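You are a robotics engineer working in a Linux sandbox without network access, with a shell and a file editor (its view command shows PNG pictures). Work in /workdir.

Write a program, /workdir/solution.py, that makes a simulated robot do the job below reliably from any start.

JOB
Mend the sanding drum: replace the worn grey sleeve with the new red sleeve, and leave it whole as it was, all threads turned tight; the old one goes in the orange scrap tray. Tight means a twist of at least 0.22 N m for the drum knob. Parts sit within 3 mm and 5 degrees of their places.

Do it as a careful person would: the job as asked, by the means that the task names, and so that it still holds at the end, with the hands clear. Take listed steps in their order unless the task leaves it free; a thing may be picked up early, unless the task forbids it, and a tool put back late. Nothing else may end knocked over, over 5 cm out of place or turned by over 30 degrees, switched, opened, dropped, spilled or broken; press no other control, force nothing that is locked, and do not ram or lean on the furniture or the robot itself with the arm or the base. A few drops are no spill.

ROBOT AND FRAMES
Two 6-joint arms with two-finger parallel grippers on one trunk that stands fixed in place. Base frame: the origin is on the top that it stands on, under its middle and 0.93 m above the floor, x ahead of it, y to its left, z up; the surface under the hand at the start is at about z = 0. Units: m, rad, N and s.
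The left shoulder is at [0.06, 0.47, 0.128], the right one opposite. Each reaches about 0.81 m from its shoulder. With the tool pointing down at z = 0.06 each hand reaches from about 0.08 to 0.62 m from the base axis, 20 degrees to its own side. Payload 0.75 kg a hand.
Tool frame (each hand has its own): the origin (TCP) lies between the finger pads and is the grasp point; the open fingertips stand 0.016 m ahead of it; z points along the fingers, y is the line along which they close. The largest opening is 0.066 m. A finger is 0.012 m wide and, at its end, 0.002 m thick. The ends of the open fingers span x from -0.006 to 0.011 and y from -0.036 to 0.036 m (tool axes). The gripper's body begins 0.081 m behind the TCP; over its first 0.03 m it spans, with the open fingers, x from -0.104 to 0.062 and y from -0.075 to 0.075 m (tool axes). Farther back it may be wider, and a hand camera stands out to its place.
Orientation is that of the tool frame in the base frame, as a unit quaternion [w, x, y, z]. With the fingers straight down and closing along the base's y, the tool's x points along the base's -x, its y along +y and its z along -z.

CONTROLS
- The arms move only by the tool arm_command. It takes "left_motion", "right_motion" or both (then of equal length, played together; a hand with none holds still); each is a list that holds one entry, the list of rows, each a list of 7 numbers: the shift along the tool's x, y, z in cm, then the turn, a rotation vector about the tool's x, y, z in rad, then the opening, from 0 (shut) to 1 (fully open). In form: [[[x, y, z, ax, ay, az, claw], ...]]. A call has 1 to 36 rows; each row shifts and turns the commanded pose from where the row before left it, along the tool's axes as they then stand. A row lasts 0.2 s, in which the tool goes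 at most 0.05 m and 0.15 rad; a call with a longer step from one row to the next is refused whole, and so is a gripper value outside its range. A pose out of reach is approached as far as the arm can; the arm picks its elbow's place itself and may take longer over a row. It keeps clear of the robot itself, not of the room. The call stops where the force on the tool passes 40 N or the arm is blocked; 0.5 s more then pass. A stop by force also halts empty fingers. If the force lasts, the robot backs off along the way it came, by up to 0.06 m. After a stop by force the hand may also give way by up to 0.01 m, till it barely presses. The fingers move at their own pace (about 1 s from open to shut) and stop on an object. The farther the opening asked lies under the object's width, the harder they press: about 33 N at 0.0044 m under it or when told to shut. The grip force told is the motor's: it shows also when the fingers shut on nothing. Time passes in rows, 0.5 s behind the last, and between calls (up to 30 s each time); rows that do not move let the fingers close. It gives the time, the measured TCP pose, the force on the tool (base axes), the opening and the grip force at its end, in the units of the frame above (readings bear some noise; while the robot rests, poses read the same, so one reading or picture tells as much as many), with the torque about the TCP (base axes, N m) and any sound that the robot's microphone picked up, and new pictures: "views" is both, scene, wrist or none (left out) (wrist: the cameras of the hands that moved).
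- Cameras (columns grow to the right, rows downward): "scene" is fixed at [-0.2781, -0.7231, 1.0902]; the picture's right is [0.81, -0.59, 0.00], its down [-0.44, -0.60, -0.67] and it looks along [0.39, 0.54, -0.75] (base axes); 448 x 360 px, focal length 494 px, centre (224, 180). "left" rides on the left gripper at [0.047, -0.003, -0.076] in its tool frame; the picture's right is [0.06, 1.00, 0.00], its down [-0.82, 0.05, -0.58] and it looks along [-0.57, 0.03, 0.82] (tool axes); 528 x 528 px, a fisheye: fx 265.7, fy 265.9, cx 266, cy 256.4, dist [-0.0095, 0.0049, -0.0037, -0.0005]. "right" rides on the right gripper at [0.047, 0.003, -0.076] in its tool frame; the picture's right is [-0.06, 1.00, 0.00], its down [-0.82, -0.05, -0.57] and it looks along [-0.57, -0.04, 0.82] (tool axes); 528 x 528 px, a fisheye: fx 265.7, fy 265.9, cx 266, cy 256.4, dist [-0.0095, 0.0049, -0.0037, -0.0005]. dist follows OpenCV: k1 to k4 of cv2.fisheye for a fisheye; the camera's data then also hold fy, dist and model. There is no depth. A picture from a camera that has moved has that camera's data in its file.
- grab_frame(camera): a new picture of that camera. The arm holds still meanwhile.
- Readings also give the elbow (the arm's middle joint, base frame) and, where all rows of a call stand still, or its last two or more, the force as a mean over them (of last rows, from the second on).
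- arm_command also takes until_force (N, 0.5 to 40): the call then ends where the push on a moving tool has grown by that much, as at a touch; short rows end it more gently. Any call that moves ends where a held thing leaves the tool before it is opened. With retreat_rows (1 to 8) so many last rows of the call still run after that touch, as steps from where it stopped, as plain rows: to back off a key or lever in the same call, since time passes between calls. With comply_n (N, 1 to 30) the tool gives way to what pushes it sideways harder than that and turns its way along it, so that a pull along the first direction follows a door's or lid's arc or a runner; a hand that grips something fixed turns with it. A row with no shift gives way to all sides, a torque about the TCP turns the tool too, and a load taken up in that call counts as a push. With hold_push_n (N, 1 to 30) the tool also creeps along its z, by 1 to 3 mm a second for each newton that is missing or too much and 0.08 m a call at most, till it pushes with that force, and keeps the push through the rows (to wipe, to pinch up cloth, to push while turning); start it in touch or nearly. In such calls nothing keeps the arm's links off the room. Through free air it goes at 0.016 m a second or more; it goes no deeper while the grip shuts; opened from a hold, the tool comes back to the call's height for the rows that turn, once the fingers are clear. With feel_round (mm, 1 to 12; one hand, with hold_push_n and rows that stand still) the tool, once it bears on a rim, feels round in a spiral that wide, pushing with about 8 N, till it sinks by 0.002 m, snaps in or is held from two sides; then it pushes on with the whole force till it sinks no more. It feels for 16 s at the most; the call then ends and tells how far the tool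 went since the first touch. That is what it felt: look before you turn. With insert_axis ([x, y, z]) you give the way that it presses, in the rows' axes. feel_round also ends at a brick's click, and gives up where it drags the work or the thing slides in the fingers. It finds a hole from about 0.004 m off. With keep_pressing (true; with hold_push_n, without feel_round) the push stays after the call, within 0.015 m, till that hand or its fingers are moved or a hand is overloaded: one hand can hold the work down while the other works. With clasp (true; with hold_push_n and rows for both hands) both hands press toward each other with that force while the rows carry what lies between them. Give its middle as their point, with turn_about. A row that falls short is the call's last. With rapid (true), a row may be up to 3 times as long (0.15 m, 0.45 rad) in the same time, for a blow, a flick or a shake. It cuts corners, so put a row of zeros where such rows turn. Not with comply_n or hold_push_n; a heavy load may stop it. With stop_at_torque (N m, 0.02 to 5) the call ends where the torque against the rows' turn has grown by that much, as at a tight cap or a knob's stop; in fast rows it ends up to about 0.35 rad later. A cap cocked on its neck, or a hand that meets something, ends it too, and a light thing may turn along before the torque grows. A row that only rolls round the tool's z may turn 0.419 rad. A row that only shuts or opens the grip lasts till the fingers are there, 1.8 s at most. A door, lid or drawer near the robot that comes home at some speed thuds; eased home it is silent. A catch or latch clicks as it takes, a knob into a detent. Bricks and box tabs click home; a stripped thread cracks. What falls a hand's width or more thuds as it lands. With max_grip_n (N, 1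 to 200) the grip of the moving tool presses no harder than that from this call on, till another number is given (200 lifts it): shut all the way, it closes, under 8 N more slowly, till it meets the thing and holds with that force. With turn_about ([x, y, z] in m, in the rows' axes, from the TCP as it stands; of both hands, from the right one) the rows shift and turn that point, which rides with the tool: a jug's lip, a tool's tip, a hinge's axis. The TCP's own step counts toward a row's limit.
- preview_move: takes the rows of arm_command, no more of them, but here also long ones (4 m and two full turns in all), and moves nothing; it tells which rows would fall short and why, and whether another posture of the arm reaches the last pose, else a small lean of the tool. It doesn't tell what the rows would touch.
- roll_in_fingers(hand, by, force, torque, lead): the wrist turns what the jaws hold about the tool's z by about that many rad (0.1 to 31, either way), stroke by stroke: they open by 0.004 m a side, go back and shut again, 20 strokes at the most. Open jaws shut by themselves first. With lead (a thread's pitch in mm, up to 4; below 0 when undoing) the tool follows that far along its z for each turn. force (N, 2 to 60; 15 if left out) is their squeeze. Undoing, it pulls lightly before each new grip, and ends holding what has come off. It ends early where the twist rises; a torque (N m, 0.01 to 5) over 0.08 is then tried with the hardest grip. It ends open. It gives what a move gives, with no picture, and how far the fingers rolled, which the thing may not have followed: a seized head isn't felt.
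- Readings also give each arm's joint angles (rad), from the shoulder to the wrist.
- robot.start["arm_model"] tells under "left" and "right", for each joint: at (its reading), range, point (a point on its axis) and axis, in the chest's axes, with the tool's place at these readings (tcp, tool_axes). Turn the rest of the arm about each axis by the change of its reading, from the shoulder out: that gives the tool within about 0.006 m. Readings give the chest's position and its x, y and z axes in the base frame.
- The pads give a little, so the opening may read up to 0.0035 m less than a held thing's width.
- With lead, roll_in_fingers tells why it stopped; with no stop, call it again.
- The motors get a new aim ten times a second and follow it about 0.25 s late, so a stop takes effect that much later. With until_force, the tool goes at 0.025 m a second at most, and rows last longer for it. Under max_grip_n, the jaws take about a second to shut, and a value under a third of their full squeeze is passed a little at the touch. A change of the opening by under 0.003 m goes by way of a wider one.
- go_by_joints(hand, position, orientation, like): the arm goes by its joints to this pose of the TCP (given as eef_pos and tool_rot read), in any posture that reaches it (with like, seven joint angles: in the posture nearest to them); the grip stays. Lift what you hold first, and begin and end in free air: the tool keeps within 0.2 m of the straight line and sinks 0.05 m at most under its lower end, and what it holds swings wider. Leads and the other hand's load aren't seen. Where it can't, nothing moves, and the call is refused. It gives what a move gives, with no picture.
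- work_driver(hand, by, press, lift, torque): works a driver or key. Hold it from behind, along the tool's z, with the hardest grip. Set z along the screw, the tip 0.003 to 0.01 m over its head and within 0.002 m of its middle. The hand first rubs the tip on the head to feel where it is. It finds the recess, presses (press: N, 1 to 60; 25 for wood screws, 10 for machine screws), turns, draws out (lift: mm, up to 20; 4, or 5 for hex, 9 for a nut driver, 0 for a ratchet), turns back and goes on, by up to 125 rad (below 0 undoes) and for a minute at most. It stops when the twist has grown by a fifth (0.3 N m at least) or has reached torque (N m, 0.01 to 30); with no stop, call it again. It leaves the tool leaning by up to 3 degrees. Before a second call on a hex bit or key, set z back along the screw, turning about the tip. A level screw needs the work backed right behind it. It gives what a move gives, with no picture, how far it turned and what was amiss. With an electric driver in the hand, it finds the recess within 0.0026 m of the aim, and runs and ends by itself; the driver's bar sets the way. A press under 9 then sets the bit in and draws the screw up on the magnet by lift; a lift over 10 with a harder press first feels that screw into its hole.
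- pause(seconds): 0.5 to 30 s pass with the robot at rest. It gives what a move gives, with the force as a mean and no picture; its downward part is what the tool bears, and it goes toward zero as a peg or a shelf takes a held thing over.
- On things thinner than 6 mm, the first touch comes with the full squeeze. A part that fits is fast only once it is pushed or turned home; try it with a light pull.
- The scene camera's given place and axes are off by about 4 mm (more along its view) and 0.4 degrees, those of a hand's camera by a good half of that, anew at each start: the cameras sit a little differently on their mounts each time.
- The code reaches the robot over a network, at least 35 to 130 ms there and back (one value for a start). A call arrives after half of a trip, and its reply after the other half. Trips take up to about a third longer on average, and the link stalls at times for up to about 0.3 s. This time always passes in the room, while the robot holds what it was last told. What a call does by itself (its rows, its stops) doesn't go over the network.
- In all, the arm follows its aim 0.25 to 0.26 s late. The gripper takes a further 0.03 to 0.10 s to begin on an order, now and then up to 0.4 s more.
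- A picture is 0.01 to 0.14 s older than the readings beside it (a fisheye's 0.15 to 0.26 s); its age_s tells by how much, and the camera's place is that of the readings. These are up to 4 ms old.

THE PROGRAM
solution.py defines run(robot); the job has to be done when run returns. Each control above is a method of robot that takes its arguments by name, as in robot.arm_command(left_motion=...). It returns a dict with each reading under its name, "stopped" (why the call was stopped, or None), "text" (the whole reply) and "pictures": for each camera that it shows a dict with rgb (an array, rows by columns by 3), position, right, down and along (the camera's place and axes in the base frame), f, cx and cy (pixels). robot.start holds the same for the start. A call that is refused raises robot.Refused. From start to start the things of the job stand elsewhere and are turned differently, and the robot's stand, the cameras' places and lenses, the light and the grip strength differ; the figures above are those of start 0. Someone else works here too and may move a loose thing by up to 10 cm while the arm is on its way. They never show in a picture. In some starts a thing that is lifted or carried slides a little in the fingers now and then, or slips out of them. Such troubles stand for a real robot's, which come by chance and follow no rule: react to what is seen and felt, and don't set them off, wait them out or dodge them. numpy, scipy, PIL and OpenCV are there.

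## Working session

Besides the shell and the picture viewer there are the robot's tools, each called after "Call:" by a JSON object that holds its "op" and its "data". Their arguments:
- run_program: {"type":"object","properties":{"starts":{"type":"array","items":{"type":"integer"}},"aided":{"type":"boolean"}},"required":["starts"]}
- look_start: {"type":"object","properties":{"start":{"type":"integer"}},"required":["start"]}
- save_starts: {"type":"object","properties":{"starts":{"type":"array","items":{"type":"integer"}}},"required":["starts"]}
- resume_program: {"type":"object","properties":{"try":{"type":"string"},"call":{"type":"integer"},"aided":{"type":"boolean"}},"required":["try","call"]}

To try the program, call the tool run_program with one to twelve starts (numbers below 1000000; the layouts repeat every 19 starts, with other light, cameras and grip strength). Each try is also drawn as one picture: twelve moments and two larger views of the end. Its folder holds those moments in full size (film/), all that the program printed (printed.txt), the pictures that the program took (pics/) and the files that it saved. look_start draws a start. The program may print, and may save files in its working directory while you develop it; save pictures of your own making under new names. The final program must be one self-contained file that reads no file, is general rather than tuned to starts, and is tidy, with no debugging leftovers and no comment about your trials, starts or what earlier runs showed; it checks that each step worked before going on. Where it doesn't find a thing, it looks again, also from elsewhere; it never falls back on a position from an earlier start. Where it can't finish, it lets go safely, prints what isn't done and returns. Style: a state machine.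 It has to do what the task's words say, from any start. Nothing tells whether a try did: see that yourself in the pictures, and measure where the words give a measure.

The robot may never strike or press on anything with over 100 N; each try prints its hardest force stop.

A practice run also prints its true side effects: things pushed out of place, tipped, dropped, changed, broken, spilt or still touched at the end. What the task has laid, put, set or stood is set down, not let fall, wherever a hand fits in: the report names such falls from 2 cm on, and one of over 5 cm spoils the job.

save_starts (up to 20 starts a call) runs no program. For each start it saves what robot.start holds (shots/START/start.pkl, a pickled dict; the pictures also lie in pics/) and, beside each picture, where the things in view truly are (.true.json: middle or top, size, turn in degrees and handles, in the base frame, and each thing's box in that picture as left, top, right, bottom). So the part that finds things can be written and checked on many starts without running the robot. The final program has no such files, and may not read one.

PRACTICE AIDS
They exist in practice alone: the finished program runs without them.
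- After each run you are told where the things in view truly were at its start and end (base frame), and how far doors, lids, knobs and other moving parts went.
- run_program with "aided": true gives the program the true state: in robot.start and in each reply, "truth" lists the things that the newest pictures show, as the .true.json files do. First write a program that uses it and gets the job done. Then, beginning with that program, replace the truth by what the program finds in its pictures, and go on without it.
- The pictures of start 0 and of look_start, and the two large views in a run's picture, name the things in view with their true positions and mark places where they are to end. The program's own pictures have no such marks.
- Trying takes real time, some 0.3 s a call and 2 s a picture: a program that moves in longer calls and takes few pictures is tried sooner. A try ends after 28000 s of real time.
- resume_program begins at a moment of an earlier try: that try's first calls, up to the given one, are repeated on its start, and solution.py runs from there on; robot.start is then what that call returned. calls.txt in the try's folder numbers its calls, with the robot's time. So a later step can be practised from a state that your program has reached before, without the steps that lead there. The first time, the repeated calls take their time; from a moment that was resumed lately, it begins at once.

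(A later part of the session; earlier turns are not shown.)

View /workdir/dev/m0.png

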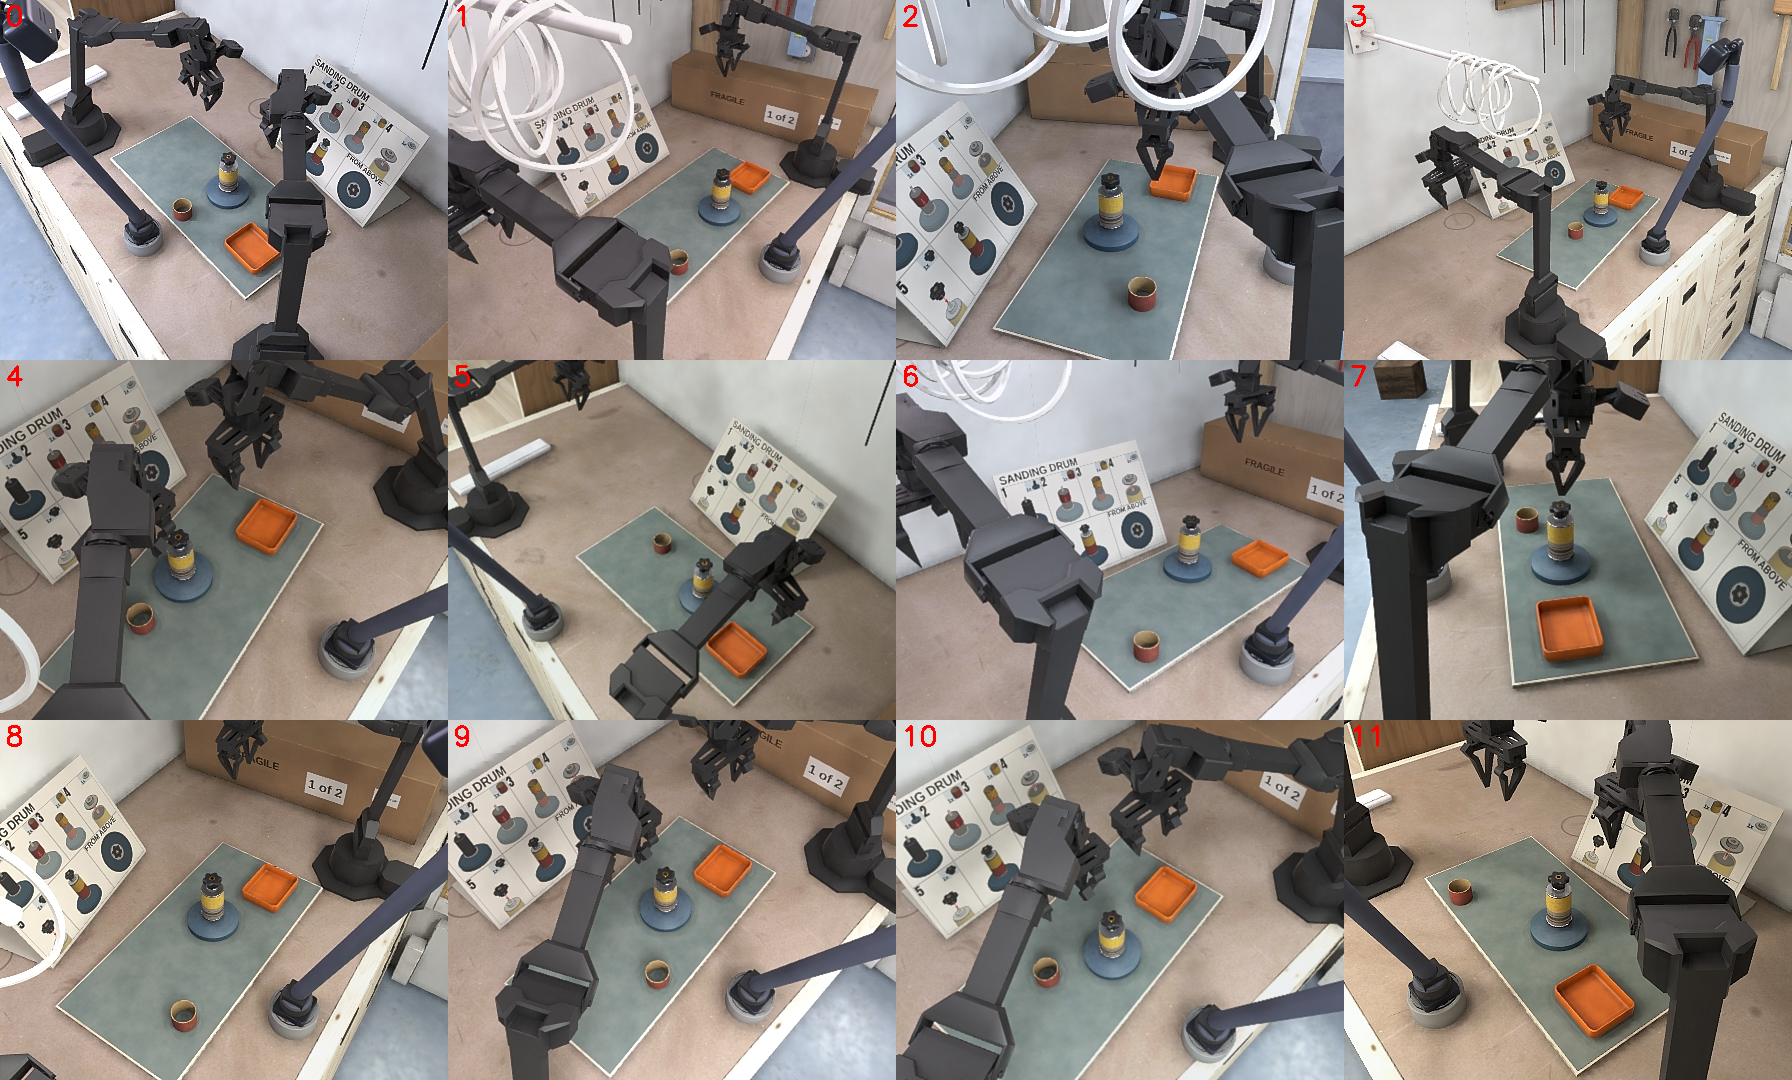

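View /workdir/dev/m1.png

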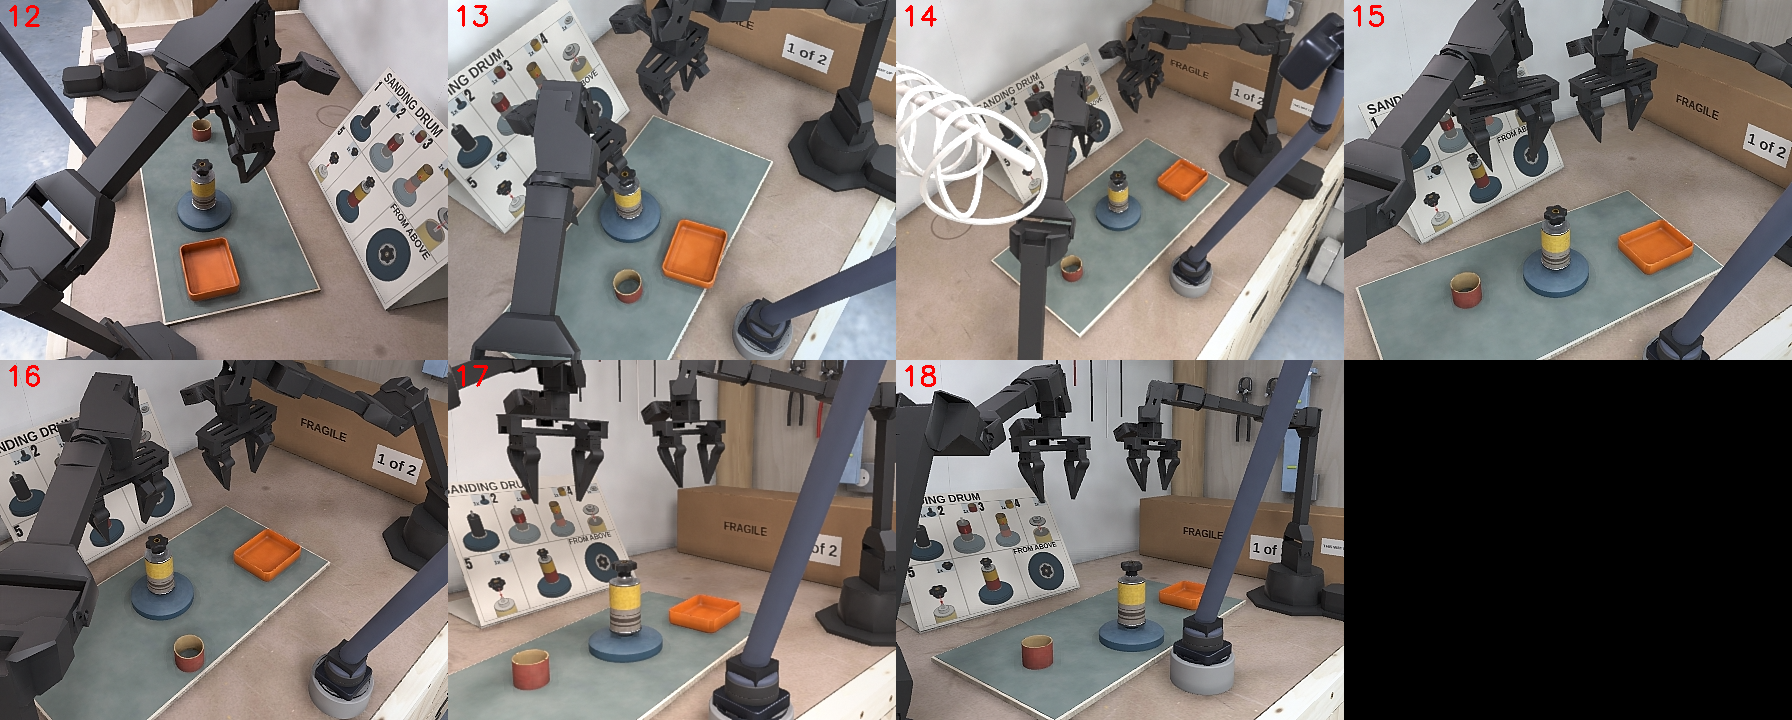

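```bash
cd /workdir; cat > dev/z.py <<'E'
import pickle,numpy as np,cv2
def im(s,c): return pickle.load(open(f'shots/{s}/start.pkl','rb'))['pictures'][c]['rgb'][:,:,::-1].copy()
a=im(17,'scene')[180:340,50:330]
b=im(0,'right')[240:450,150:430][::-1,::-1]
cv2.imwrite('dev/z.png',np.vstack([cv2.resize(a,None,fx=4,fy=4,interpolation=cv2.INTER_CUBIC),cv2.resize(b,None,fx=4,fy=4,interpolation=cv2.INTER_CUBIC)]))
ims=[im(s,c) for s in (7,10,17,18,2,13) for c in ('left','right')]
cv2.imwrite('dev/z2.png',np.vstack([np.hstack(ims[i*4:i*4+4]) for i in range(3)]))
E
python3 dev/z.py
```

```text
(no output)
```

View /workdir/dev/z.png

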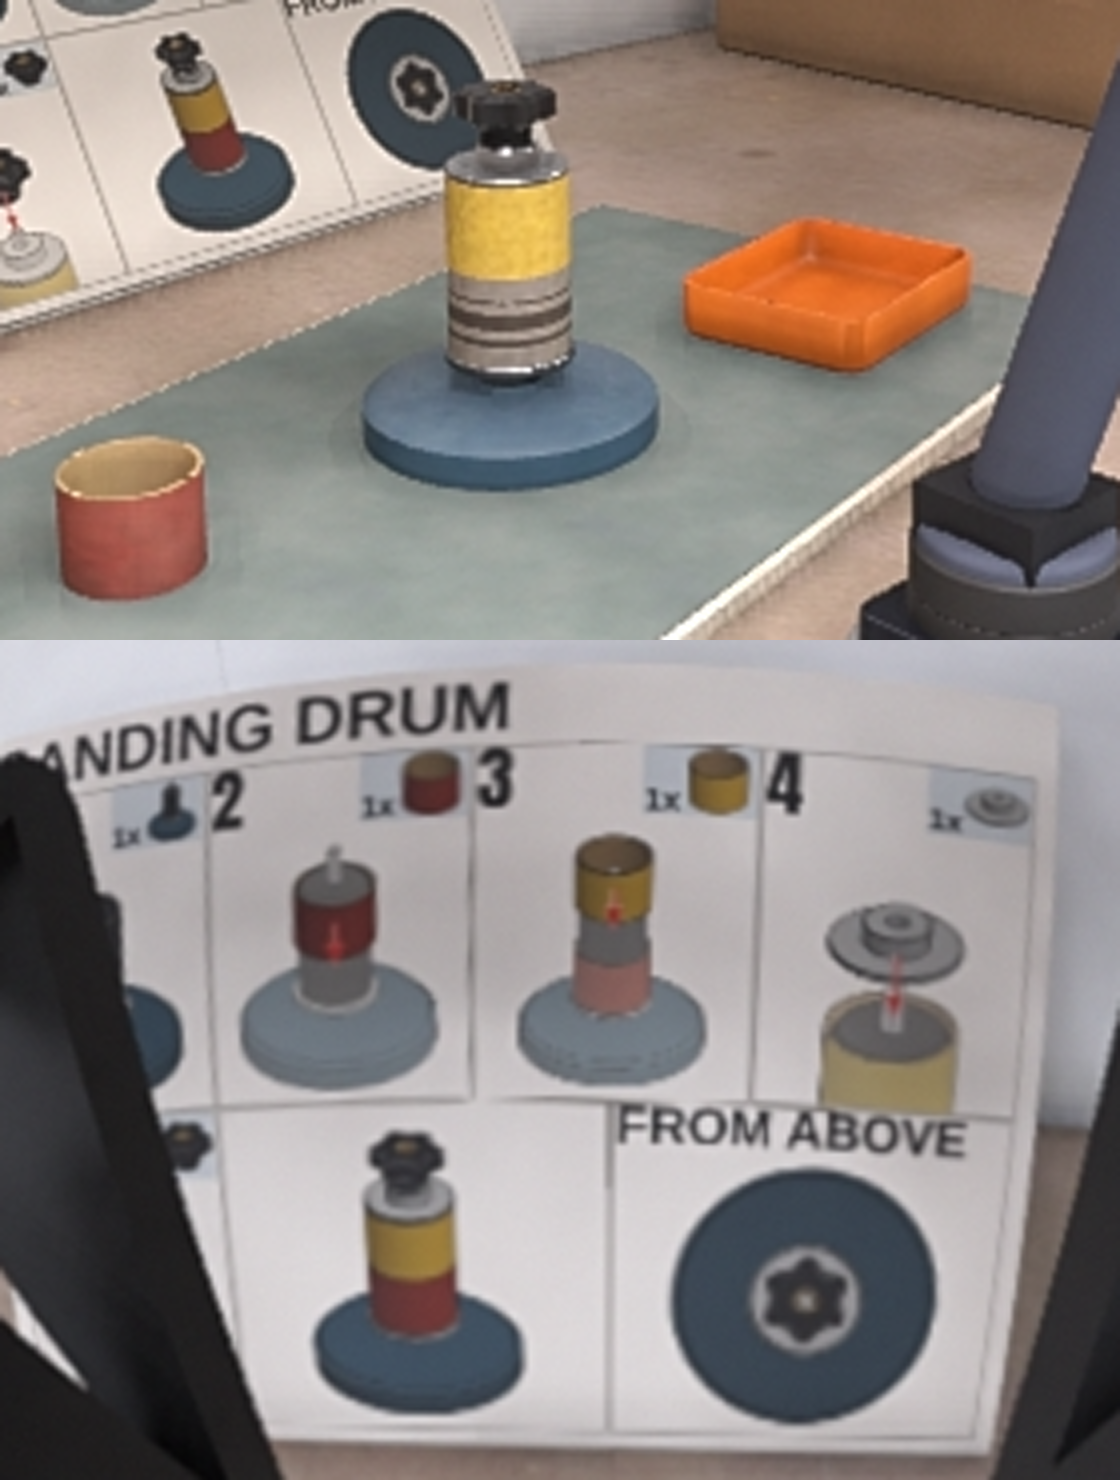

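View /workdir/dev/z2.png

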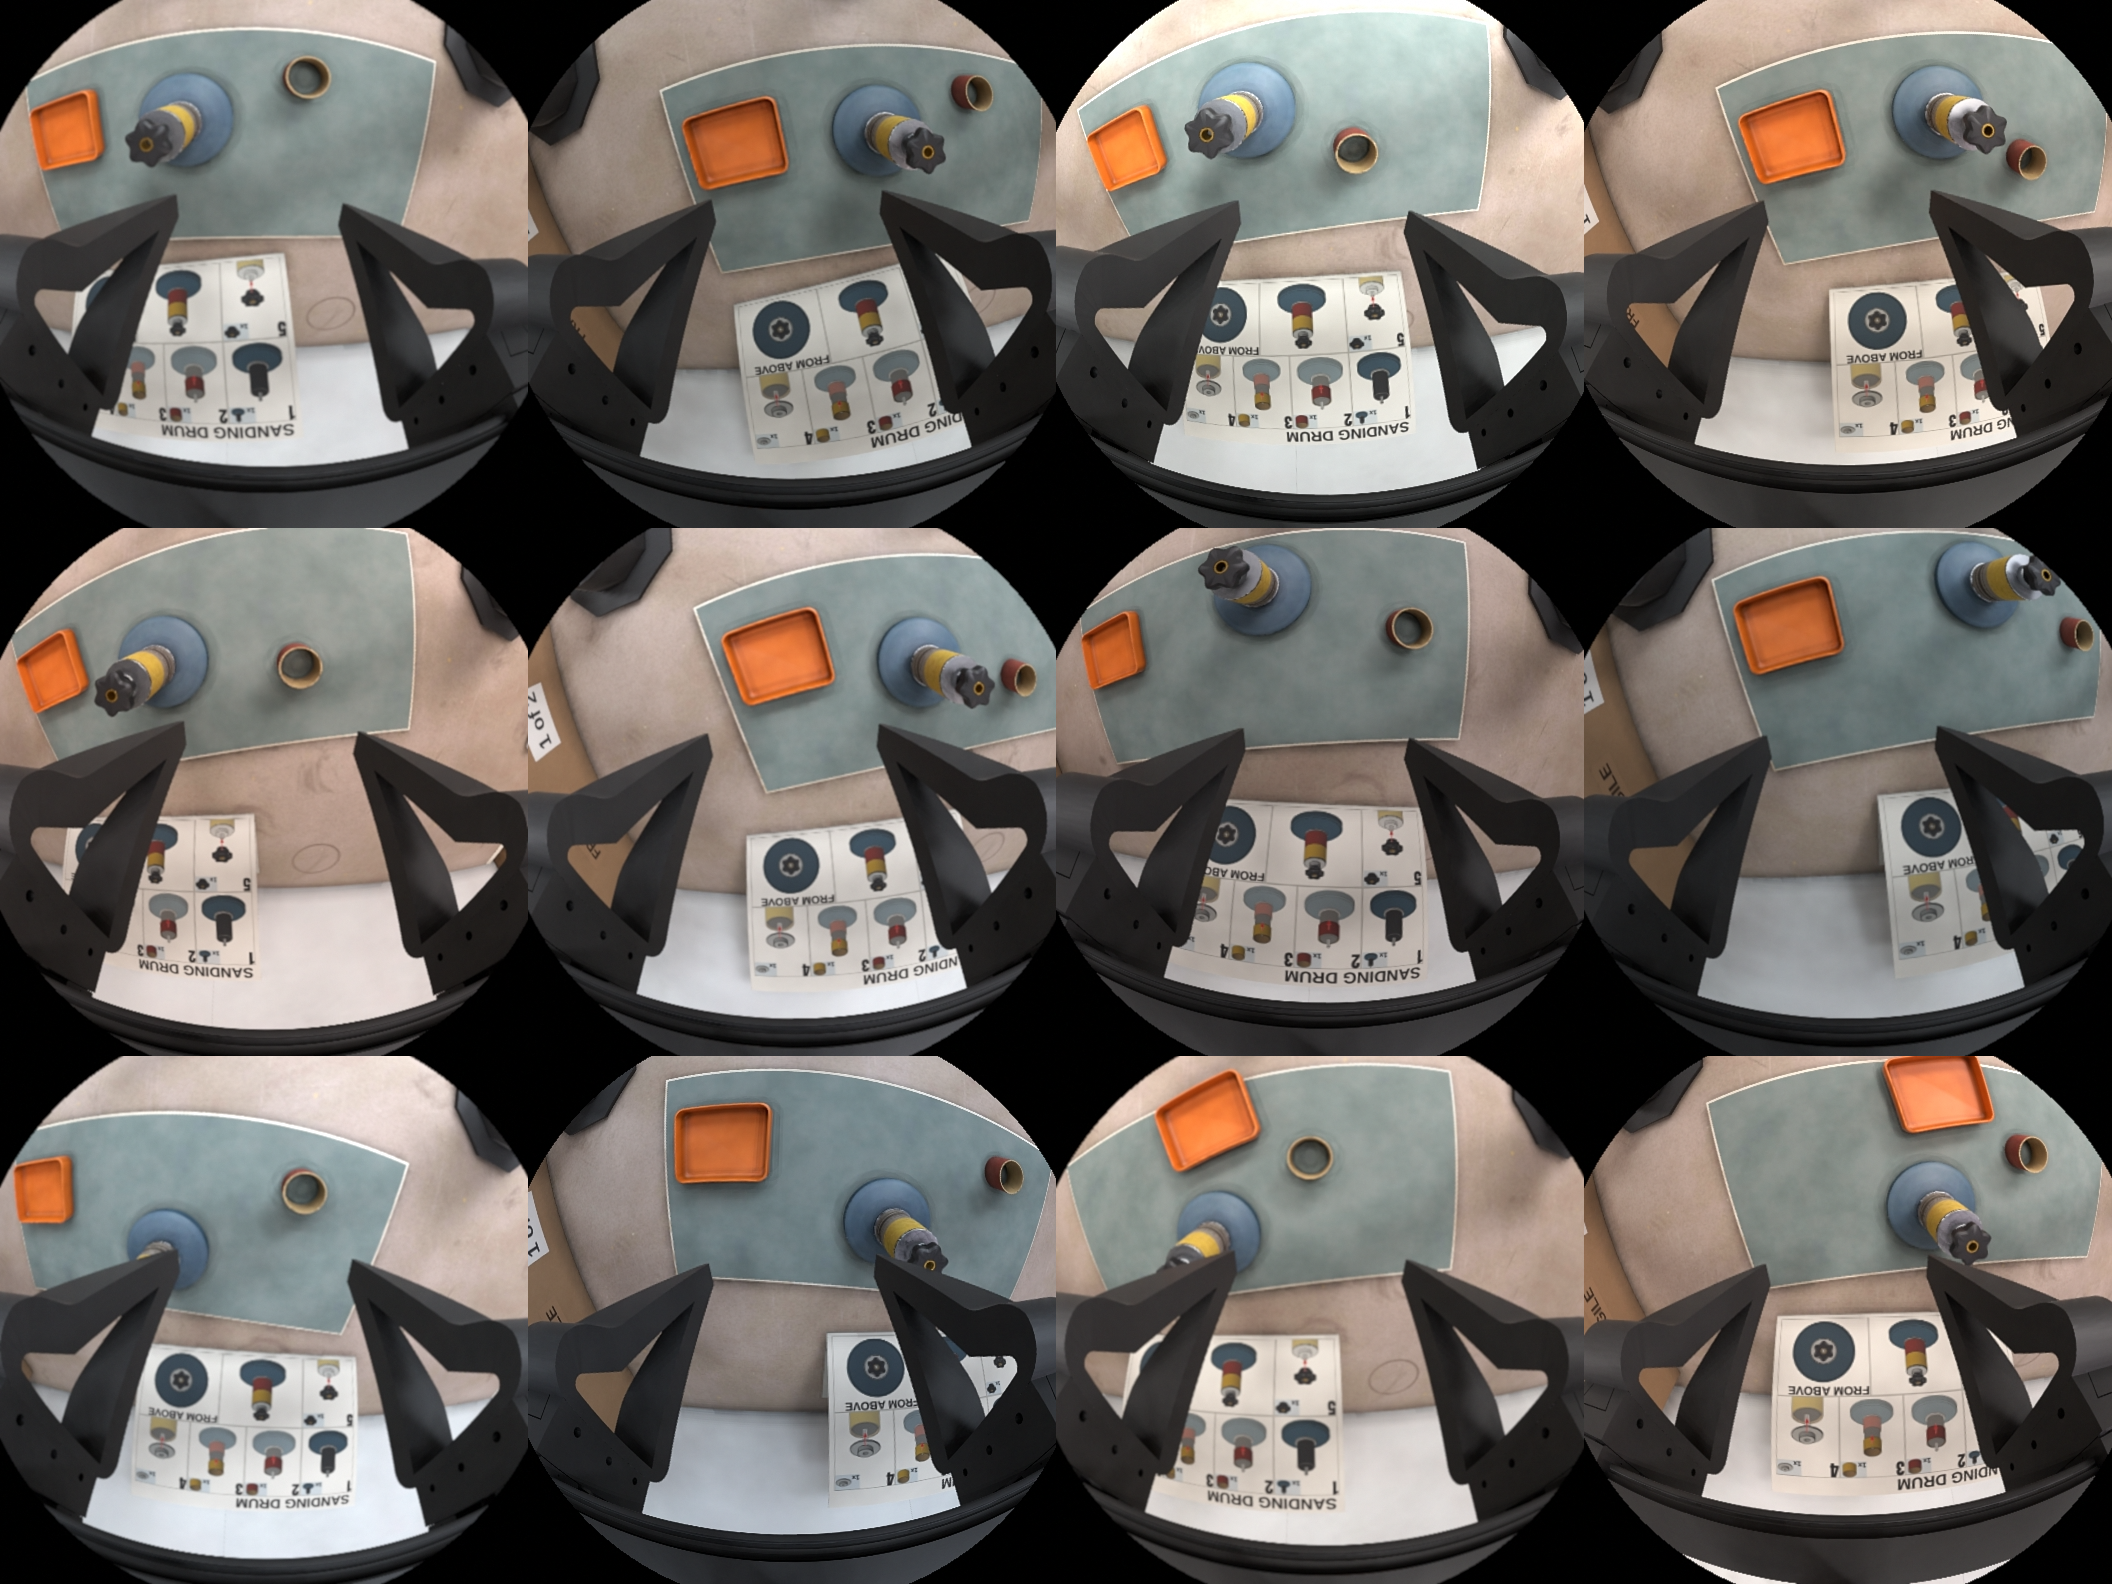

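```bash
cd /workdir; cat > dev/common.py <<'E'
import pickle,json,numpy as np,cv2
from scipy.spatial.transform import Rotation as Rot
def start(s): return pickle.load(open(f'/workdir/shots/{s}/start.pkl','rb'))
def truth(s):
    T={}
    for c in ['scene','left','right']:
        for t in json.load(open(f'/workdir/shots/{s}/pics/000_{c}.true.json'))['things']: T[t['name']]=t
    return T
def camR(p):
    M=np.array([p['right'],p['down'],p['along']],float).T
    u,_,v=np.linalg.svd(M); return u@v
def projc(p,X):
    X=np.atleast_2d(X)
    if p.get('model')=='fisheye':
        r=np.hypot(X[:,0],X[:,1])+1e-12; th=np.arctan2(r,X[:,2]); k=p['dist']
        td=th*(1+k[0]*th**2+k[1]*th**4+k[2]*th**6+k[3]*th**8)
        return np.c_[p['cx']+p['f']*td*X[:,0]/r,p['cy']+p['fy']*td*X[:,1]/r]
    return np.c_[p['cx']+p['f']*X[:,0]/X[:,2],p['cy']+p['f']*X[:,1]/X[:,2]]
def proj(p,X,R=None,t=None):
    R=camR(p) if R is None else R; t=np.array(p['position']) if t is None else t
    return projc(p,(np.atleast_2d(X)-t)@R)
def circ(c,r,z,n=90):
    a=np.linspace(0,2*np.pi,n,endpoint=False); return np.c_[c[0]+r*np.cos(a),c[1]+r*np.sin(a),np.full(n,z)]
def rect(c,size,yaw,z,n=60):
    a=np.radians(yaw);u=np.array([np.cos(a),np.sin(a),0])*size[0]/2;v=np.array([-np.sin(a),np.cos(a),0])*size[1]/2
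    c=np.array([c[0],c[1],z]);K=[c+u+v,c+u-v,c-u-v,c-u+v,c+u+v]
    return np.vstack([np.linspace(K[i],K[i+1],n) for i in range(4)])
def dots(im,uv,col,k=1):
    for u,v in uv:
        x,y=int(round((u+.5)*k-.5)),int(round((v+.5)*k-.5))
        if 0<=x<im.shape[1] and 0<=y<im.shape[0]: cv2.circle(im,(x,y),1 if k>1 else 0,col,-1)
E
cat > dev/ov.py <<'E'
from common import *
out=[]
for s in (7,10,17):
    d=start(s);T=truth(s)
    for c in ('left','right'):
        p=d['pictures'][c];im=p['rgb'][:,:,::-1].copy()
        b=T['sanding drum kit board']
        dots(im,proj(p,rect(b['centre'],b['size'],b['yaw'],.011,200)),(0,0,255))
        st=T['sanding drum stand']['centre']
        dots(im,proj(p,circ(st,.062,.03,300)),(0,0,255));dots(im,proj(p,circ(st,.0205,.158,300)),(0,0,255))
        dots(im,proj(p,circ(T['new red sleeve']['centre'],.0255,.049,300)),(0,0,255))
        out.append(im[:300])
        R=Rot.from_quat(np.roll(d[c+'_tool_rot'],-1)).as_matrix()
        print(s,c,(R.T@(p['position']-d[c+'_eef_pos'])).round(4),(R.T@camR(p)).T.round(3).tolist(),p['f'],p['fy'],p['cx'],p['cy'],p['dist'])
cv2.imwrite('z.png',np.vstack([np.hstack(out[i*2:i*2+2]) for i in range(3)]))
E
cd dev; python3 ov.py
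```

```text
7 left [ 0.0473 -0.0036 -0.0751] [[0.059, 0.998, -0.0], [-0.816, 0.048, -0.576], [-0.575, 0.034, 0.818]] 265.7 265.9 266.0 256.4 [-0.0095  0.0049 -0.0037 -0.0005]
7 right [ 0.0463  0.002  -0.0753] [[-0.061, 0.998, 0.001], [-0.816, -0.049, -0.576], [-0.575, -0.036, 0.817]] 265.7 265.9 266.0 256.4 [-0.0095  0.0049 -0.0037 -0.0005]
10 left [ 0.0467 -0.0038 -0.0752] [[0.06, 0.998, -0.0], [-0.818, 0.049, -0.573], [-0.572, 0.035, 0.819]] 265.7 265.9 266.0 256.4 [-0.0095  0.0049 -0.0037 -0.0005]
10 right [ 0.0466  0.0028 -0.0749] [[-0.06, 0.998, 0.001], [-0.816, -0.048, -0.576], [-0.575, -0.035, 0.818]] 265.7 265.9 266.0 256.4 [-0.0095  0.0049 -0.0037 -0.0005]
17 left [ 0.0468 -0.0034 -0.075 ] [[0.06, 0.998, 0.001], [-0.816, 0.049, -0.576], [-0.575, 0.034, 0.818]] 265.7 265.9 266.0 256.4 [-0.0095  0.0049 -0.0037 -0.0005]
17 right [ 0.0459  0.0024 -0.0755] [[-0.06, 0.998, 0.001], [-0.817, -0.049, -0.575], [-0.574, -0.035, 0.818]] 265.7 265.9 266.0 256.4 [-0.0095  0.0049 -0.0037 -0.0005]
```

View /workdir/dev/z.png

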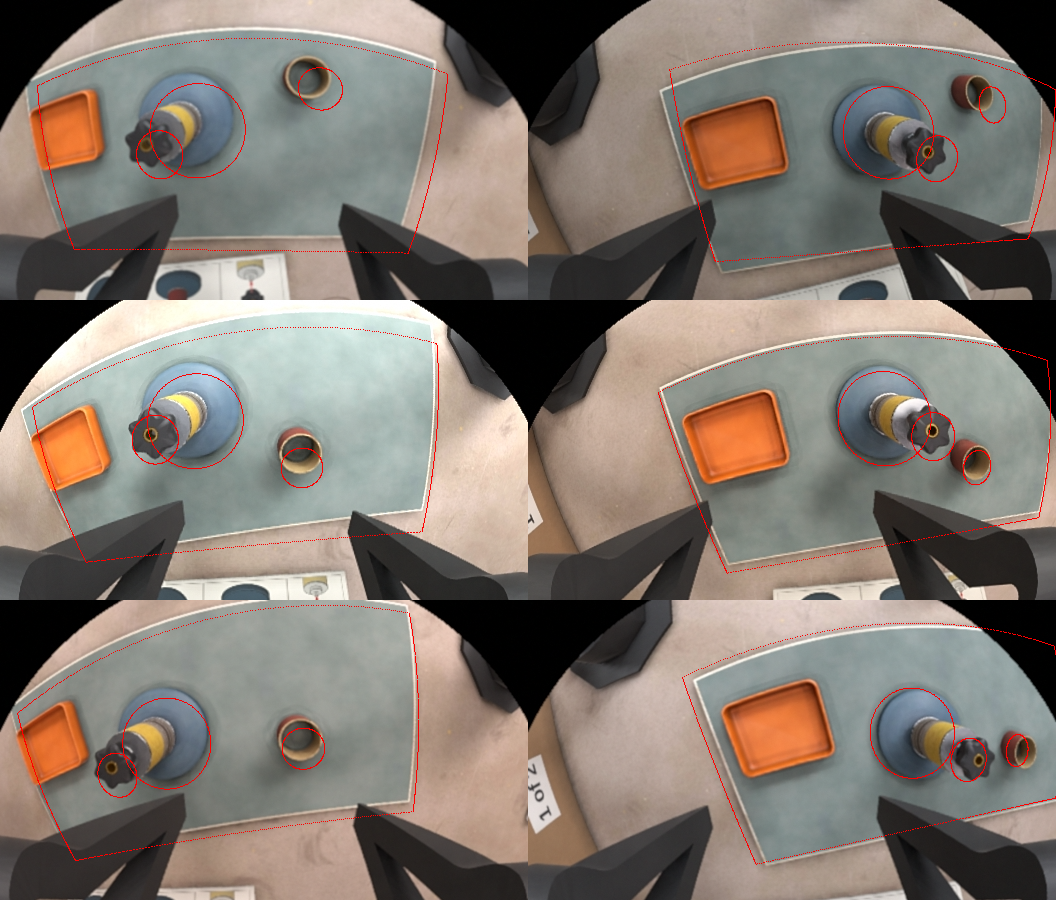

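```bash
cd /workdir; cat > solution.py <<'E'
import numpy as np
from scipy.spatial.transform import Rotation as Rot
def pose(r,h): return np.array(r[h+'_eef_pos']),Rot.from_quat(np.roll(r[h+'_tool_rot'],-1)).as_matrix()
def run(robot):
    h='right'
    p0,R0=pose(robot.start,h)
    def go(rows,tag='',**k):
        r=robot.arm_command(right_motion=[rows],**k)
        p,R=pose(r,h)
        print(tag,r['time'],(R0.T@(p-p0)*1000).round(1),np.degrees(Rot.from_matrix(R0.T@R).as_rotvec()).round(2),r[h+'_wrist_force'],r[h+'_torque'],r['stopped'])
        return r
    r=robot.preview_move(right_motion=[[[0,0,0,0,0,0,1]]]);print(r)
    r=robot.preview_move(right_motion=[[[-40,0,0,0,0,0,1]]]);print(r)
    r=go([[0,0,0,0,0,0,1]],'zero');print(r.keys());print(r['text'])
    for i in range(3): go([[0,0,0,0,0,0,1]],'zero')
    for ax in range(3):
        for sg in (1,-1,-1,1):
            for i in range(5):
                row=[0,0,0,0,0,0,1];row[ax]=.1*sg
                go([row],f'ax{ax} {sg}mm')
    for ax in range(3):
        for sg in (1,-1):
            row=[0,0,0,0,0,0,1];row[ax]=1*sg
            go([row]*5,f'ax{ax} {sg*50}mm')
            go([[0,0,0,0,0,0,1]]*3,'zero')
    for ax in range(3,6):
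        for sg in (1,-1):
            for i in range(4):
                row=[0,0,0,0,0,0,1];row[ax]=np.radians(.5)*sg
                go([row],f'ax{ax} {sg*.5}deg')
E
```

```text
(no output)
```

Call:
{"op": "run_program", "data": {"starts": [7]}}

```text
start 7: the program ran to its end; ended at 91 s after 102 calls; force stops 0; side effects: none; picture: runs/002_start7/film.png
truly, at the start (base frame, m): sanding drum stand middle [0.273, 0.013, 0.079], turned -82.0 degrees; new red sleeve middle [0.212, 0.158, 0.03], turned -149.0 degrees; yellow sleeve middle [0.273, 0.013, 0.104], turned -82.0 degrees; flange washer middle [0.273, 0.013, 0.129], turned -82.0 degrees; drum knob middle [0.273, 0.013, 0.146], turned -82.0 degrees; worn grey sleeve middle [0.273, 0.013, 0.066], turned -82.0 degrees; scrap top [0.264, -0.173, 0.015], turned -88.0 degrees; orange scrap tray middle [0.264, -0.173, 0.025], turned -88.0 degrees; sanding drum kit board middle [0.305, 0.049, 0.006], turned -88.0 degrees; sanding drum leaflet middle [0.614, -0.033, 0.133], turned -82.0 degrees
truly, at the end (base frame, m): sanding drum stand middle [0.273, 0.013, 0.079], turned -82.0 degrees; new red sleeve middle [0.212, 0.158, 0.03], turned -149.0 degrees; yellow sleeve middle [0.273, 0.013, 0.104], turned -82.0 degrees; flange washer middle [0.273, 0.013, 0.129], turned -82.0 degrees; drum knob middle [0.273, 0.013, 0.146], turned -82.0 degrees; worn grey sleeve middle [0.273, 0.013, 0.066], turned -82.0 degrees; scrap top [0.264, -0.173, 0.015], turned -88.0 degrees; orange scrap tray middle [0.264, -0.173, 0.025], turned -88.0 degrees; sanding drum kit board middle [0.305, 0.049, 0.006], turned -88.0 degrees; sanding drum leaflet middle [0.614, -0.033, 0.133], turned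 -82.0 degrees
] [1.26 0.57 0.  ] [5.4, 10.0, 4.1] [-0.15, 0.12, 0.04] None
ax2 -50mm 69.6 [ 2.  -2.  -2.9] [-0.23 -0.23  0.  ] [-5.3, -8.9, -6.4] [0.18, -0.08, -0.02] None
zero 71.0 [ 1.9 -1.9 -3.4] [-0.23 -0.23  0.  ] [-3.9, -8.5, -7.3] [0.17, -0.14, 0.04] None
ax3 0.5deg 71.9 [ 1.7 -1.6 -3.3] [-0.23 -0.23  0.  ] [-5.2, -8.9, -7.1] [0.16, -0.11, 0.02] None
ax3 0.5deg 72.7 [ 1.  -1.4 -3.8] [ 0.46 -0.34  0.  ] [-3.2, -5.1, -3.6] [0.11, 0.01, 0.06] None
ax3 0.5deg 73.5 [ 1.3 -2.1 -3.2] [ 1.15 -0.    0.12] [-4.7, -9.0, -7.1] [0.14, -0.04, 0.03] None
ax3 0.5deg 74.4 [ 1.3 -2.1 -3. ] [ 1.37 -0.23  0.12] [-4.4, -9.4, -6.4] [0.23, -0.08, 0.05] None
ax3 -0.5deg 75.2 [ 1.3 -1.8 -2.8] [ 1.37 -0.23  0.12] [-5.9, -8.3, -6.1] [0.19, -0.03, 0.03] None
ax3 -0.5deg 76.1 [ 1.8 -0.7 -2.7] [1.03 0.11 0.  ] [-1.0, -1.3, 0.2] [-0.17, 0.09, -0.02] None
ax3 -0.5deg 76.9 [ 0.9  0.8 -0. ] [ 0.69 -0.12  0.  ] [3.2, 5.2, 4.9] [-0.2, 0.11, 0.0] None
ax3 -0.5deg 77.8 [0.6 1.6 1.2] [ 0.57 -0.    0.  ] [3.5, 6.6, 4.8] [-0.19, 0.07, 0.01] None
ax4 0.5deg 78.7 [0.5 1.9 2.1] [ 0.12  0.57 -0.  ] [0.9, 2.4, 0.7] [0.05, -0.05, -0.03] None
ax4 0.5deg 79.5 [1.5 1.2 2. ] [ 0.34  0.92 -0.  ] [-3.2, -3.8, -4.7] [0.16, -0.11, -0.03] None
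ax4 0.5deg 80.3 [1.4 1.1 1.8] [ 0.12  1.37 -0.01] [-1.4, -2.3, -2.2] [0.09, -0.08, -0.02] None
ax4 0.5deg 81.2 [ 2.  -0.   0.3] [0.23 1.6  0.11] [-4.7, -7.2, -6.8] [0.14, -0.16, -0.05] None
ax4 -0.5deg 82.0 [ 1.5 -0.2  0.1] [0.23 1.6  0.11] [-3.0, -4.1, -3.6] [0.07, -0.06, -0.05] None
ax4 -0.5deg 83.0 [0.  0.5 0.1] [0.   1.26 0.22] [1.6, 2.8, 2.2] [-0.15, 0.17, -0.01] None
ax4 -0.5deg 83.8 [-0.6  0.1  0.2] [0.12 0.8  0.11] [3.8, 4.2, 3.5] [-0.19, 0.19, 0.04] None
ax4 -0.5deg 84.6 [-1.5  1.2  1.4] [0.11 0.23 0.11] [2.9, 3.3, 3.6] [0.03, 0.04, 0.04] None
ax5 0.5deg 85.4 [-1.3  1.2  1.4] [0.23 0.11 0.11] [2.4, 2.8, 1.3] [0.14, -0.05, 0.06] None
ax5 0.5deg 86.2 [-1.2  1.3  1.9] [0.23 0.23 0.69] [3.3, 7.0, 5.5] [-0.19, 0.03, 0.02] None
ax5 0.5deg 87.1 [-1.2  1.3  2. ] [0.23 0.23 0.92] [5.0, 7.5, 6.0] [-0.21, 0.06, -0.03] None
ax5 0.5deg 87.9 [-1.1  1.3  2.2] [0.22 0.24 1.72] [4.8, 6.7, 5.9] [-0.22, 0.03, 0.02] None
ax5 -0.5deg 88.8 [-0.9  1.5  4.3] [0.45 0.24 1.72] [2.6, 4.4, 1.9] [0.0, -0.04, 0.01] None
ax5 -0.5deg 89.7 [-0.6  1.7  4.2] [0.46 0.23 1.03] [-0.2, 0.9, -1.3] [0.12, -0.13, -0.03] None
ax5 -0.5deg 90.5 [-0.6  1.6  4.1] [0.46 0.23 0.69] [0.7, 0.6, -1.6] [0.16, -0.16, -0.01] None
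ax5 -0.5deg 91.3 [-0.6  1.6  4. ] [0.46 0.23 0.23] [-0.4, 0.2, -0.5] [0.14, -0.14, -0.02] None
```

```bash
cd /workdir; ls runs/002_start7; head -95 runs/002_start7/printed.txt | cut -c1-600; head -5 runs/002_start7/calls.txt
```

```text
calls.txt
film
film.png
pics
printed.txt
solution.py
{'stopped': None, 'text': 'every row is in reach', 'every row is in reach': '', 'pictures': {}}
{'stopped': None, 'text': 'right hand would fall short: row 1 (row 1: joint 5 at its end (1 is at the shoulder); short by 0.287 m and 0.0 rad; no clear posture reaches the last pose from here)', 'right hand would fall short': 'row 1 (row 1: joint 5 at its end (1 is at the shoulder); short by 0.287 m and 0.0 rad; no clear posture reaches the last pose from here)', 'pictures': {}}
zero 1.0 [ 0.   0.2 -0.1] [ 0.   -0.   -0.11] [-1.6, -2.6, -2.4] [0.12, -0.03, 0.03] None
dict_keys(['stopped', 'text', 'time', 'left_eef_pos', 'left_tool_rot', 'left_wrist_force', 'left_mean force', 'left_torque', 'left_opening', 'left_grasp_force', 'left_joint angles', 'left_elbow', 'right_eef_pos', 'right_tool_rot', 'right_wrist_force', 'right_mean force', 'right_torque', 'right_opening', 'right_grasp_force', 'right_joint angles', 'right_elbow', "right joints allow a turn about the tool's z of", 'chest position', 'chest axes', 'pictures'])
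time: 1.0
left_eef_pos: [0.2737, 0.099, 0.2863]
left_tool_rot: [-0.002, 0.0, 1.0, 0.005]
left_wrist_force: [1.9, -2.9, 2.9]
left_mean force: [1.97, -2.61, 3.01]
left_torque: [0.12, 0.15, -0.02]
left_opening: 0.0661
left_grasp_force: 0.1
left_joint angles: [1.049, 0.291, 0.0, 0.983, 0.0, 1.88, 1.047]
left_elbow: [0.1314, 0.3451, 0.3985]
right_eef_pos: [0.2704, -0.1047, 0.286]
right_tool_rot: [-0.003, 0.0, 1.0, -0.005]
right_wrist_force: [-1.6, -2.6, -2.4]
right_mean force: [-1.19, -2.67, -2.28]
right_torque: [0.12, -0.03, 0.03]
right_opening: 0.066
right_grasp_force: 0.1
right_joint angles: [1.049, 0.264, 0.0, 1.025, 0.0, 1.866, 1.047]
right_elbow: [0.1268, -0.3536, 0.4046]
right joints allow a turn about the tool's z of: [1.92, -4.014]
chest position: [-0.0001, -0.0, 0.1279]
chest axes: [[1.0, 0.0, 0.0], [0.0, 1.0, 0.0], [0.0, 0.0, 1.0]]
zero 1.9 [ 0.   0.2 -0.1] [ 0.   -0.   -0.11] [-0.9, -2.6, -1.9] [0.12, -0.03, 0.04] None
zero 2.7 [ 0.   0.3 -0.2] [ 0.   -0.   -0.11] [-1.0, -2.9, -2.6] [0.12, -0.02, 0.02] None
zero 3.6 [ 0.1  0.3 -0.2] [ 0.   -0.   -0.11] [-0.7, -2.3, -2.0] [0.1, -0.01, 0.01] None
ax0 1mm 4.4 [ 0.1  0.3 -0.2] [ 0.   -0.   -0.11] [1.6, 0.9, 1.4] [0.07, 0.02, 0.03] None
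ax0 1mm 5.2 [ 0.7  0.3 -0.4] [0. 0. 0.] [2.8, 4.3, 4.1] [0.0, 0.04, 0.05] None
ax0 1mm 6.1 [1.9 0.3 1.2] [0.34 0.11 0.  ] [2.9, 4.0, 2.5] [-0.08, 0.08, 0.03] None
ax0 1mm 7.0 [2.7 0.7 1.3] [0.34 0.11 0.  ] [3.3, 7.0, 4.9] [-0.11, 0.08, 0.0] None
ax0 1mm 7.8 [3.6 1.  1.3] [0.34 0.11 0.  ] [1.1, 2.8, 2.3] [0.0, 0.02, 0.02] None
ax0 -1mm 8.6 [3.6 1.  1.3] [0.34 0.11 0.  ] [1.7, 4.2, 2.5] [0.0, 0.08, 0.01] None
ax0 -1mm 9.5 [3.7 0.9 1.4] [0.34 0.11 0.  ] [1.6, 2.7, 1.0] [0.03, 0.04, -0.02] None
ax0 -1mm 10.3 [3.5 0.8 1.3] [ 0.34  0.11 -0.11] [-1.6, -2.4, -3.0] [0.06, -0.02, -0.04] None
ax0 -1mm 11.1 [2.5 0.4 1.3] [ 0.34  0.11 -0.11] [-0.7, -0.6, -1.0] [-0.01, 0.04, 0.02] None
ax0 -1mm 11.9 [ 1.6 -0.1  1.2] [ 0.34  0.11 -0.11] [-1.5, -1.2, -1.0] [0.03, 0.02, -0.01] None
ax0 -1mm 12.7 [ 0.6 -0.4  1.2] [ 0.34  0.11 -0.11] [-2.4, -2.0, -2.5] [0.0, -0.01, -0.06] None
ax0 -1mm 13.6 [ 0.1 -0.7  0.8] [ 0.34  0.11 -0.11] [-4.3, -6.6, -5.7] [0.1, -0.03, 0.0] None
ax0 -1mm 14.4 [-0.6 -1.   0.7] [ 0.23  0.11 -0.11] [-4.3, -6.8, -6.7] [0.14, -0.05, -0.02] None
ax0 -1mm 15.2 [-1.9 -1.1 -2.1] [-0.11 -0.12 -0.11] [-6.1, -8.2, -7.0] [0.19, -0.13, -0.02] None
ax0 -1mm 16.1 [-2.5 -1.  -2.7] [-0.11 -0.23 -0.11] [-5.9, -8.8, -8.0] [0.16, -0.09, 0.0] None
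ax0 1mm 16.9 [-2.6 -1.  -2.8] [-0.23 -0.23 -0.11] [-4.3, -5.8, -4.1] [0.1, -0.08, -0.02] None
ax0 1mm 17.7 [-2.7 -0.9 -2.9] [-0.23 -0.23 -0.11] [-3.3, -4.6, -3.9] [0.06, -0.05, 0.0] None
ax0 1mm 18.6 [-2.7 -0.9 -2.8] [-0.23 -0.23 -0.11] [0.5, 1.3, 1.4] [0.02, 0.01, 0.01] None
ax0 1mm 19.4 [-2.4 -0.8 -2.7] [-0.23 -0.23  0.  ] [2.8, 3.4, 3.1] [-0.07, 0.06, 0.02] None
ax0 1mm 20.3 [-1.2 -0.1 -2.5] [-0.23 -0.23  0.  ] [1.0, 1.5, 3.0] [0.03, 0.01, 0.0] None
ax1 1mm 21.1 [-0.6  0.1 -2.2] [-0.23 -0.23  0.  ] [-1.1, -4.2, -2.3] [0.1, -0.04, 0.02] None
ax1 1mm 21.9 [-0.6  0.1 -2.3] [-0.23 -0.23  0.  ] [-1.4, -4.0, -3.1] [0.06, -0.04, 0.01] None
ax1 1mm 22.8 [-0.4  0.3 -2.6] [-0.23 -0.23  0.  ] [-4.9, -8.1, -7.8] [0.18, -0.09, 0.06] None
ax1 1mm 23.6 [ 0.9  1.5 -2.3] [-0.23 -0.23  0.  ] [-4.6, -9.8, -7.2] [0.12, -0.07, -0.04] None
ax1 1mm 24.4 [ 0.7  2.4 -2.9] [-0.23 -0.23  0.  ] [-4.6, -9.5, -7.6] [0.17, -0.1, 0.01] None
ax1 -1mm 25.2 [ 0.8  2.5 -3. ] [-0.23 -0.23  0.  ] [-2.6, -4.4, -2.5] [0.06, -0.02, 0.01] None
ax1 -1mm 26.1 [ 0.7  2.5 -3. ] [-0.23 -0.23  0.  ] [-0.5, -0.9, 0.8] [0.02, 0.04, 0.03] None
ax1 -1mm 26.9 [ 0.7  2.5 -2.8] [-0.23 -0.23  0.  ] [1.6, 4.6, 4.3] [-0.11, 0.08, 0.01] None
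ax1 -1mm 27.8 [ 0.8  2.4 -2.6] [-0.11 -0.11  0.  ] [2.1, 5.7, 4.8] [-0.06, 0.03, -0.02] None
ax1 -1mm 28.6 [1.1 1.8 0.8] [ 0.34 -0.    0.  ] [3.4, 6.2, 6.1] [-0.18, 0.13, 0.0] None
ax1 -1mm 29.4 [0.9 1.1 2.1] [0.57 0.11 0.  ] [3.6, 6.9, 5.9] [-0.14, 0.1, 0.0] None
ax1 -1mm 30.2 [0.9 1.  2.4] [0.57 0.11 0.  ] [3.9, 7.3, 5.5] [-0.16, 0.14, -0.05] None
ax1 -1mm 31.3 [0.5 0.2 4.9] [0.8  0.34 0.  ] [4.0, 7.8, 5.1] [-0.09, 0.09, -0.03] None
ax1 -1mm 32.1 [ 0.5 -0.1  5.7] [0.92 0.34 0.  ] [4.1, 8.6, 5.8] [-0.15, 0.12, -0.02] None
ax1 -1mm 33.0 [-0.  -1.1  7.2] [1.15 0.57 0.  ] [5.2, 10.4, 5.6] [-0.18, 0.13, 0.0] None
ax1 1mm 33.8 [-0.3 -1.3  7.8] [1.15 0.57 0.  ] [2.9, 5.5, 1.1] [-0.03, 0.03, 0.02] None
ax1 1mm 34.6 [-0.3 -1.4  7.7] [1.15 0.57 0.  ] [2.3, 3.5, 0.9] [-0.1, 0.05, -0.01] None
ax1 1mm 35.4 [-0.2 -1.5  7.3] [1.15 0.46 0.  ] [-1.9, -3.4, -5.6] [0.15, -0.04, 0.01] None
ax1 1mm 36.2 [-0.6 -0.9  4.6] [0.69 0.34 0.  ] [-1.8, -4.5, -6.2] [0.18, -0.06, 0.01] None
ax1 1mm 37.1 [-0.7 -0.1  2.4] [0.46 0.11 0.  ] [-2.7, -5.9, -5.7] [0.16, -0.14, 0.02] None
ax2 1mm 37.9 [-0.7  0.   2.1] [ 0.46 -0.    0.  ] [-1.5, -2.9, -2.6] [0.04, -0.03, 0.01] None
ax2 1mm 38.7 [-0.5  0.1  2. ] [ 0.46 -0.    0.  ] [1.6, 1.9, 1.9] [-0.11, 0.11, 0.06] None
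ax2 1mm 39.5 [-0.7  0.9  3.1] [ 0.23 -0.    0.  ] [3.4, 6.4, 5.4] [-0.16, 0.13, 0.01] None
ax2 1mm 40.4 [-0.5  0.6  5.8] [0.57 0.11 0.  ] [2.9, 6.6, 5.9] [-0.17, 0.07, 0.0] None
ax2 1mm 41.2 [-0.5  0.6  5.9] [0.57 0.11 0.  ] [2.5, 3.0, 2.7] [-0.13, 0.12, 0.03] None
ax2 -1mm 42.0 [-0.5  0.6  5.9] [0.57 0.11 0.  ] [1.4, 3.5, 3.1] [-0.11, 0.03, 0.0] None
ax2 -1mm 43.0 [-0.5  0.6  5.9] [0.57 0.11 0.  ] [1.1, 0.3, -1.5] [0.02, -0.01, 0.01] None
ax2 -1mm 43.8 [-0.4  0.4  5.7] [0.57 0.11 0.  ] [-2.1, -3.6, -5.0] [0.18, -0.08, 0.0] None
ax2 -1mm 44.7 [-0.  -0.   5.2] [0.69 0.23 0.  ] [-1.7, -6.4, -5.6] [0.19, -0.04, 0.01] None
ax2 -1mm 45.5 [ 0.1 -0.1  3.5] [0.57 0.11 0.  ] [-3.8, -5.9, -6.0] [0.21, -0.08, 0.0] None
ax2 -1mm 46.4 [-0.1 -0.1  3. ] [0.57 0.11 0.  ] [-3.2, -5.8, -6.3] [0.17, -0.1, 0.02] None
ax2 -1mm 47.2 [ 0.2 -0.3  0.4] [0.46 0.11 0.  ] [-3.0, -6.7, -7.2] [0.19, -0.08, 0.03] None
ax2 -1mm 48.0 [ 0.3 -0.5  0.1] [0.46 0.11 0.  ] [-3.6, -5.7, -5.5] [0.17, -0.1, -0.03] None
ax2 -1mm 48.8 [ 0.3 -0.9 -1.1] [0.46 0.11 0.  ] [-3.0, -5.4, -6.3] [0.17, -0.1, -0.02] None
ax2 -1mm 49.6 [ 0.4 -1.1 -3.9] [ 0.23 -0.    0.  ] [-3.3, -8.5, -7.2] [0.21, -0.11, -0.01] None
ax2 1mm 50.5 [ 0.4 -1.  -4.1] [ 0.23 -0.    0.  ] [-2.9, -6.3, -4.8] [0.07, 0.03, 0.03] None
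ax2 1mm 51.3 [ 0.3 -1.  -4.2] [ 0.23 -0.    0.  ] [-2.5, -2.9, -1.5] [-0.11, 0.07, 0.01] None
ax2 1mm 52.1 [-0.1 -0.3 -4.1] [-0.   -0.11  0.  ] [2.4, 4.8, 5.1] [-0.18, 0.09, 0.0] None
ax2 1mm 52.9 [-0.2  0.3 -3.9] [-0.11 -0.23  0.  ] [1.7, 5.0, 5.6] [-0.17, 0.1, 0.0] None
ax2 1mm 53.8 [-0.5  0.2 -0.9] [ 0.11 -0.    0.  ] [3.0, 5.0, 5.6] [-0.16, 0.13, 0.05] None
ax0 50mm 55.4 [47.6  3.   6.8] [1.26 0.34 0.  ] [4.6, 9.7, 5.6] [-0.15, 0.08, 0.02] None
zero 56.6 [47.9  2.9  6.8] [1.26 0.34 0.  ] [3.8, 9.7, 5.4] [-0.13, 0.13, 0.04] None
ax0 -50mm 58.2 [ 3.2 -2.5 -2.6] [-0.11 -0.23  0.  ] [-6.4, -8.7, -7.4] [0.18, -0.07, -0.01] None
zero 59.5 [ 2.9 -2.4 -2.8] [-0.11 -0.23  0.  ] [-4.9, -8.4, -6.5] [0.19, -0.07, -0.02] None
ax1 50mm 61.1 [-0.4 47.  -3.4] [-0.11 -0.23  0.  ] [-5.5, -12.0, -8.5] [0.15, -0.09, 0.02] None
zero 62.3 [-0.4 47.4 -3.6] [-0.11 -0.23 -0.11] [-6.0, -11.2, -7.6] [0.19, -0.1, 0.01] None
1 0.1 s preview_move
2 0.2 s preview_move
3 1.0 s arm_command
4 1.9 s arm_command
5 2.7 s arm_command
```

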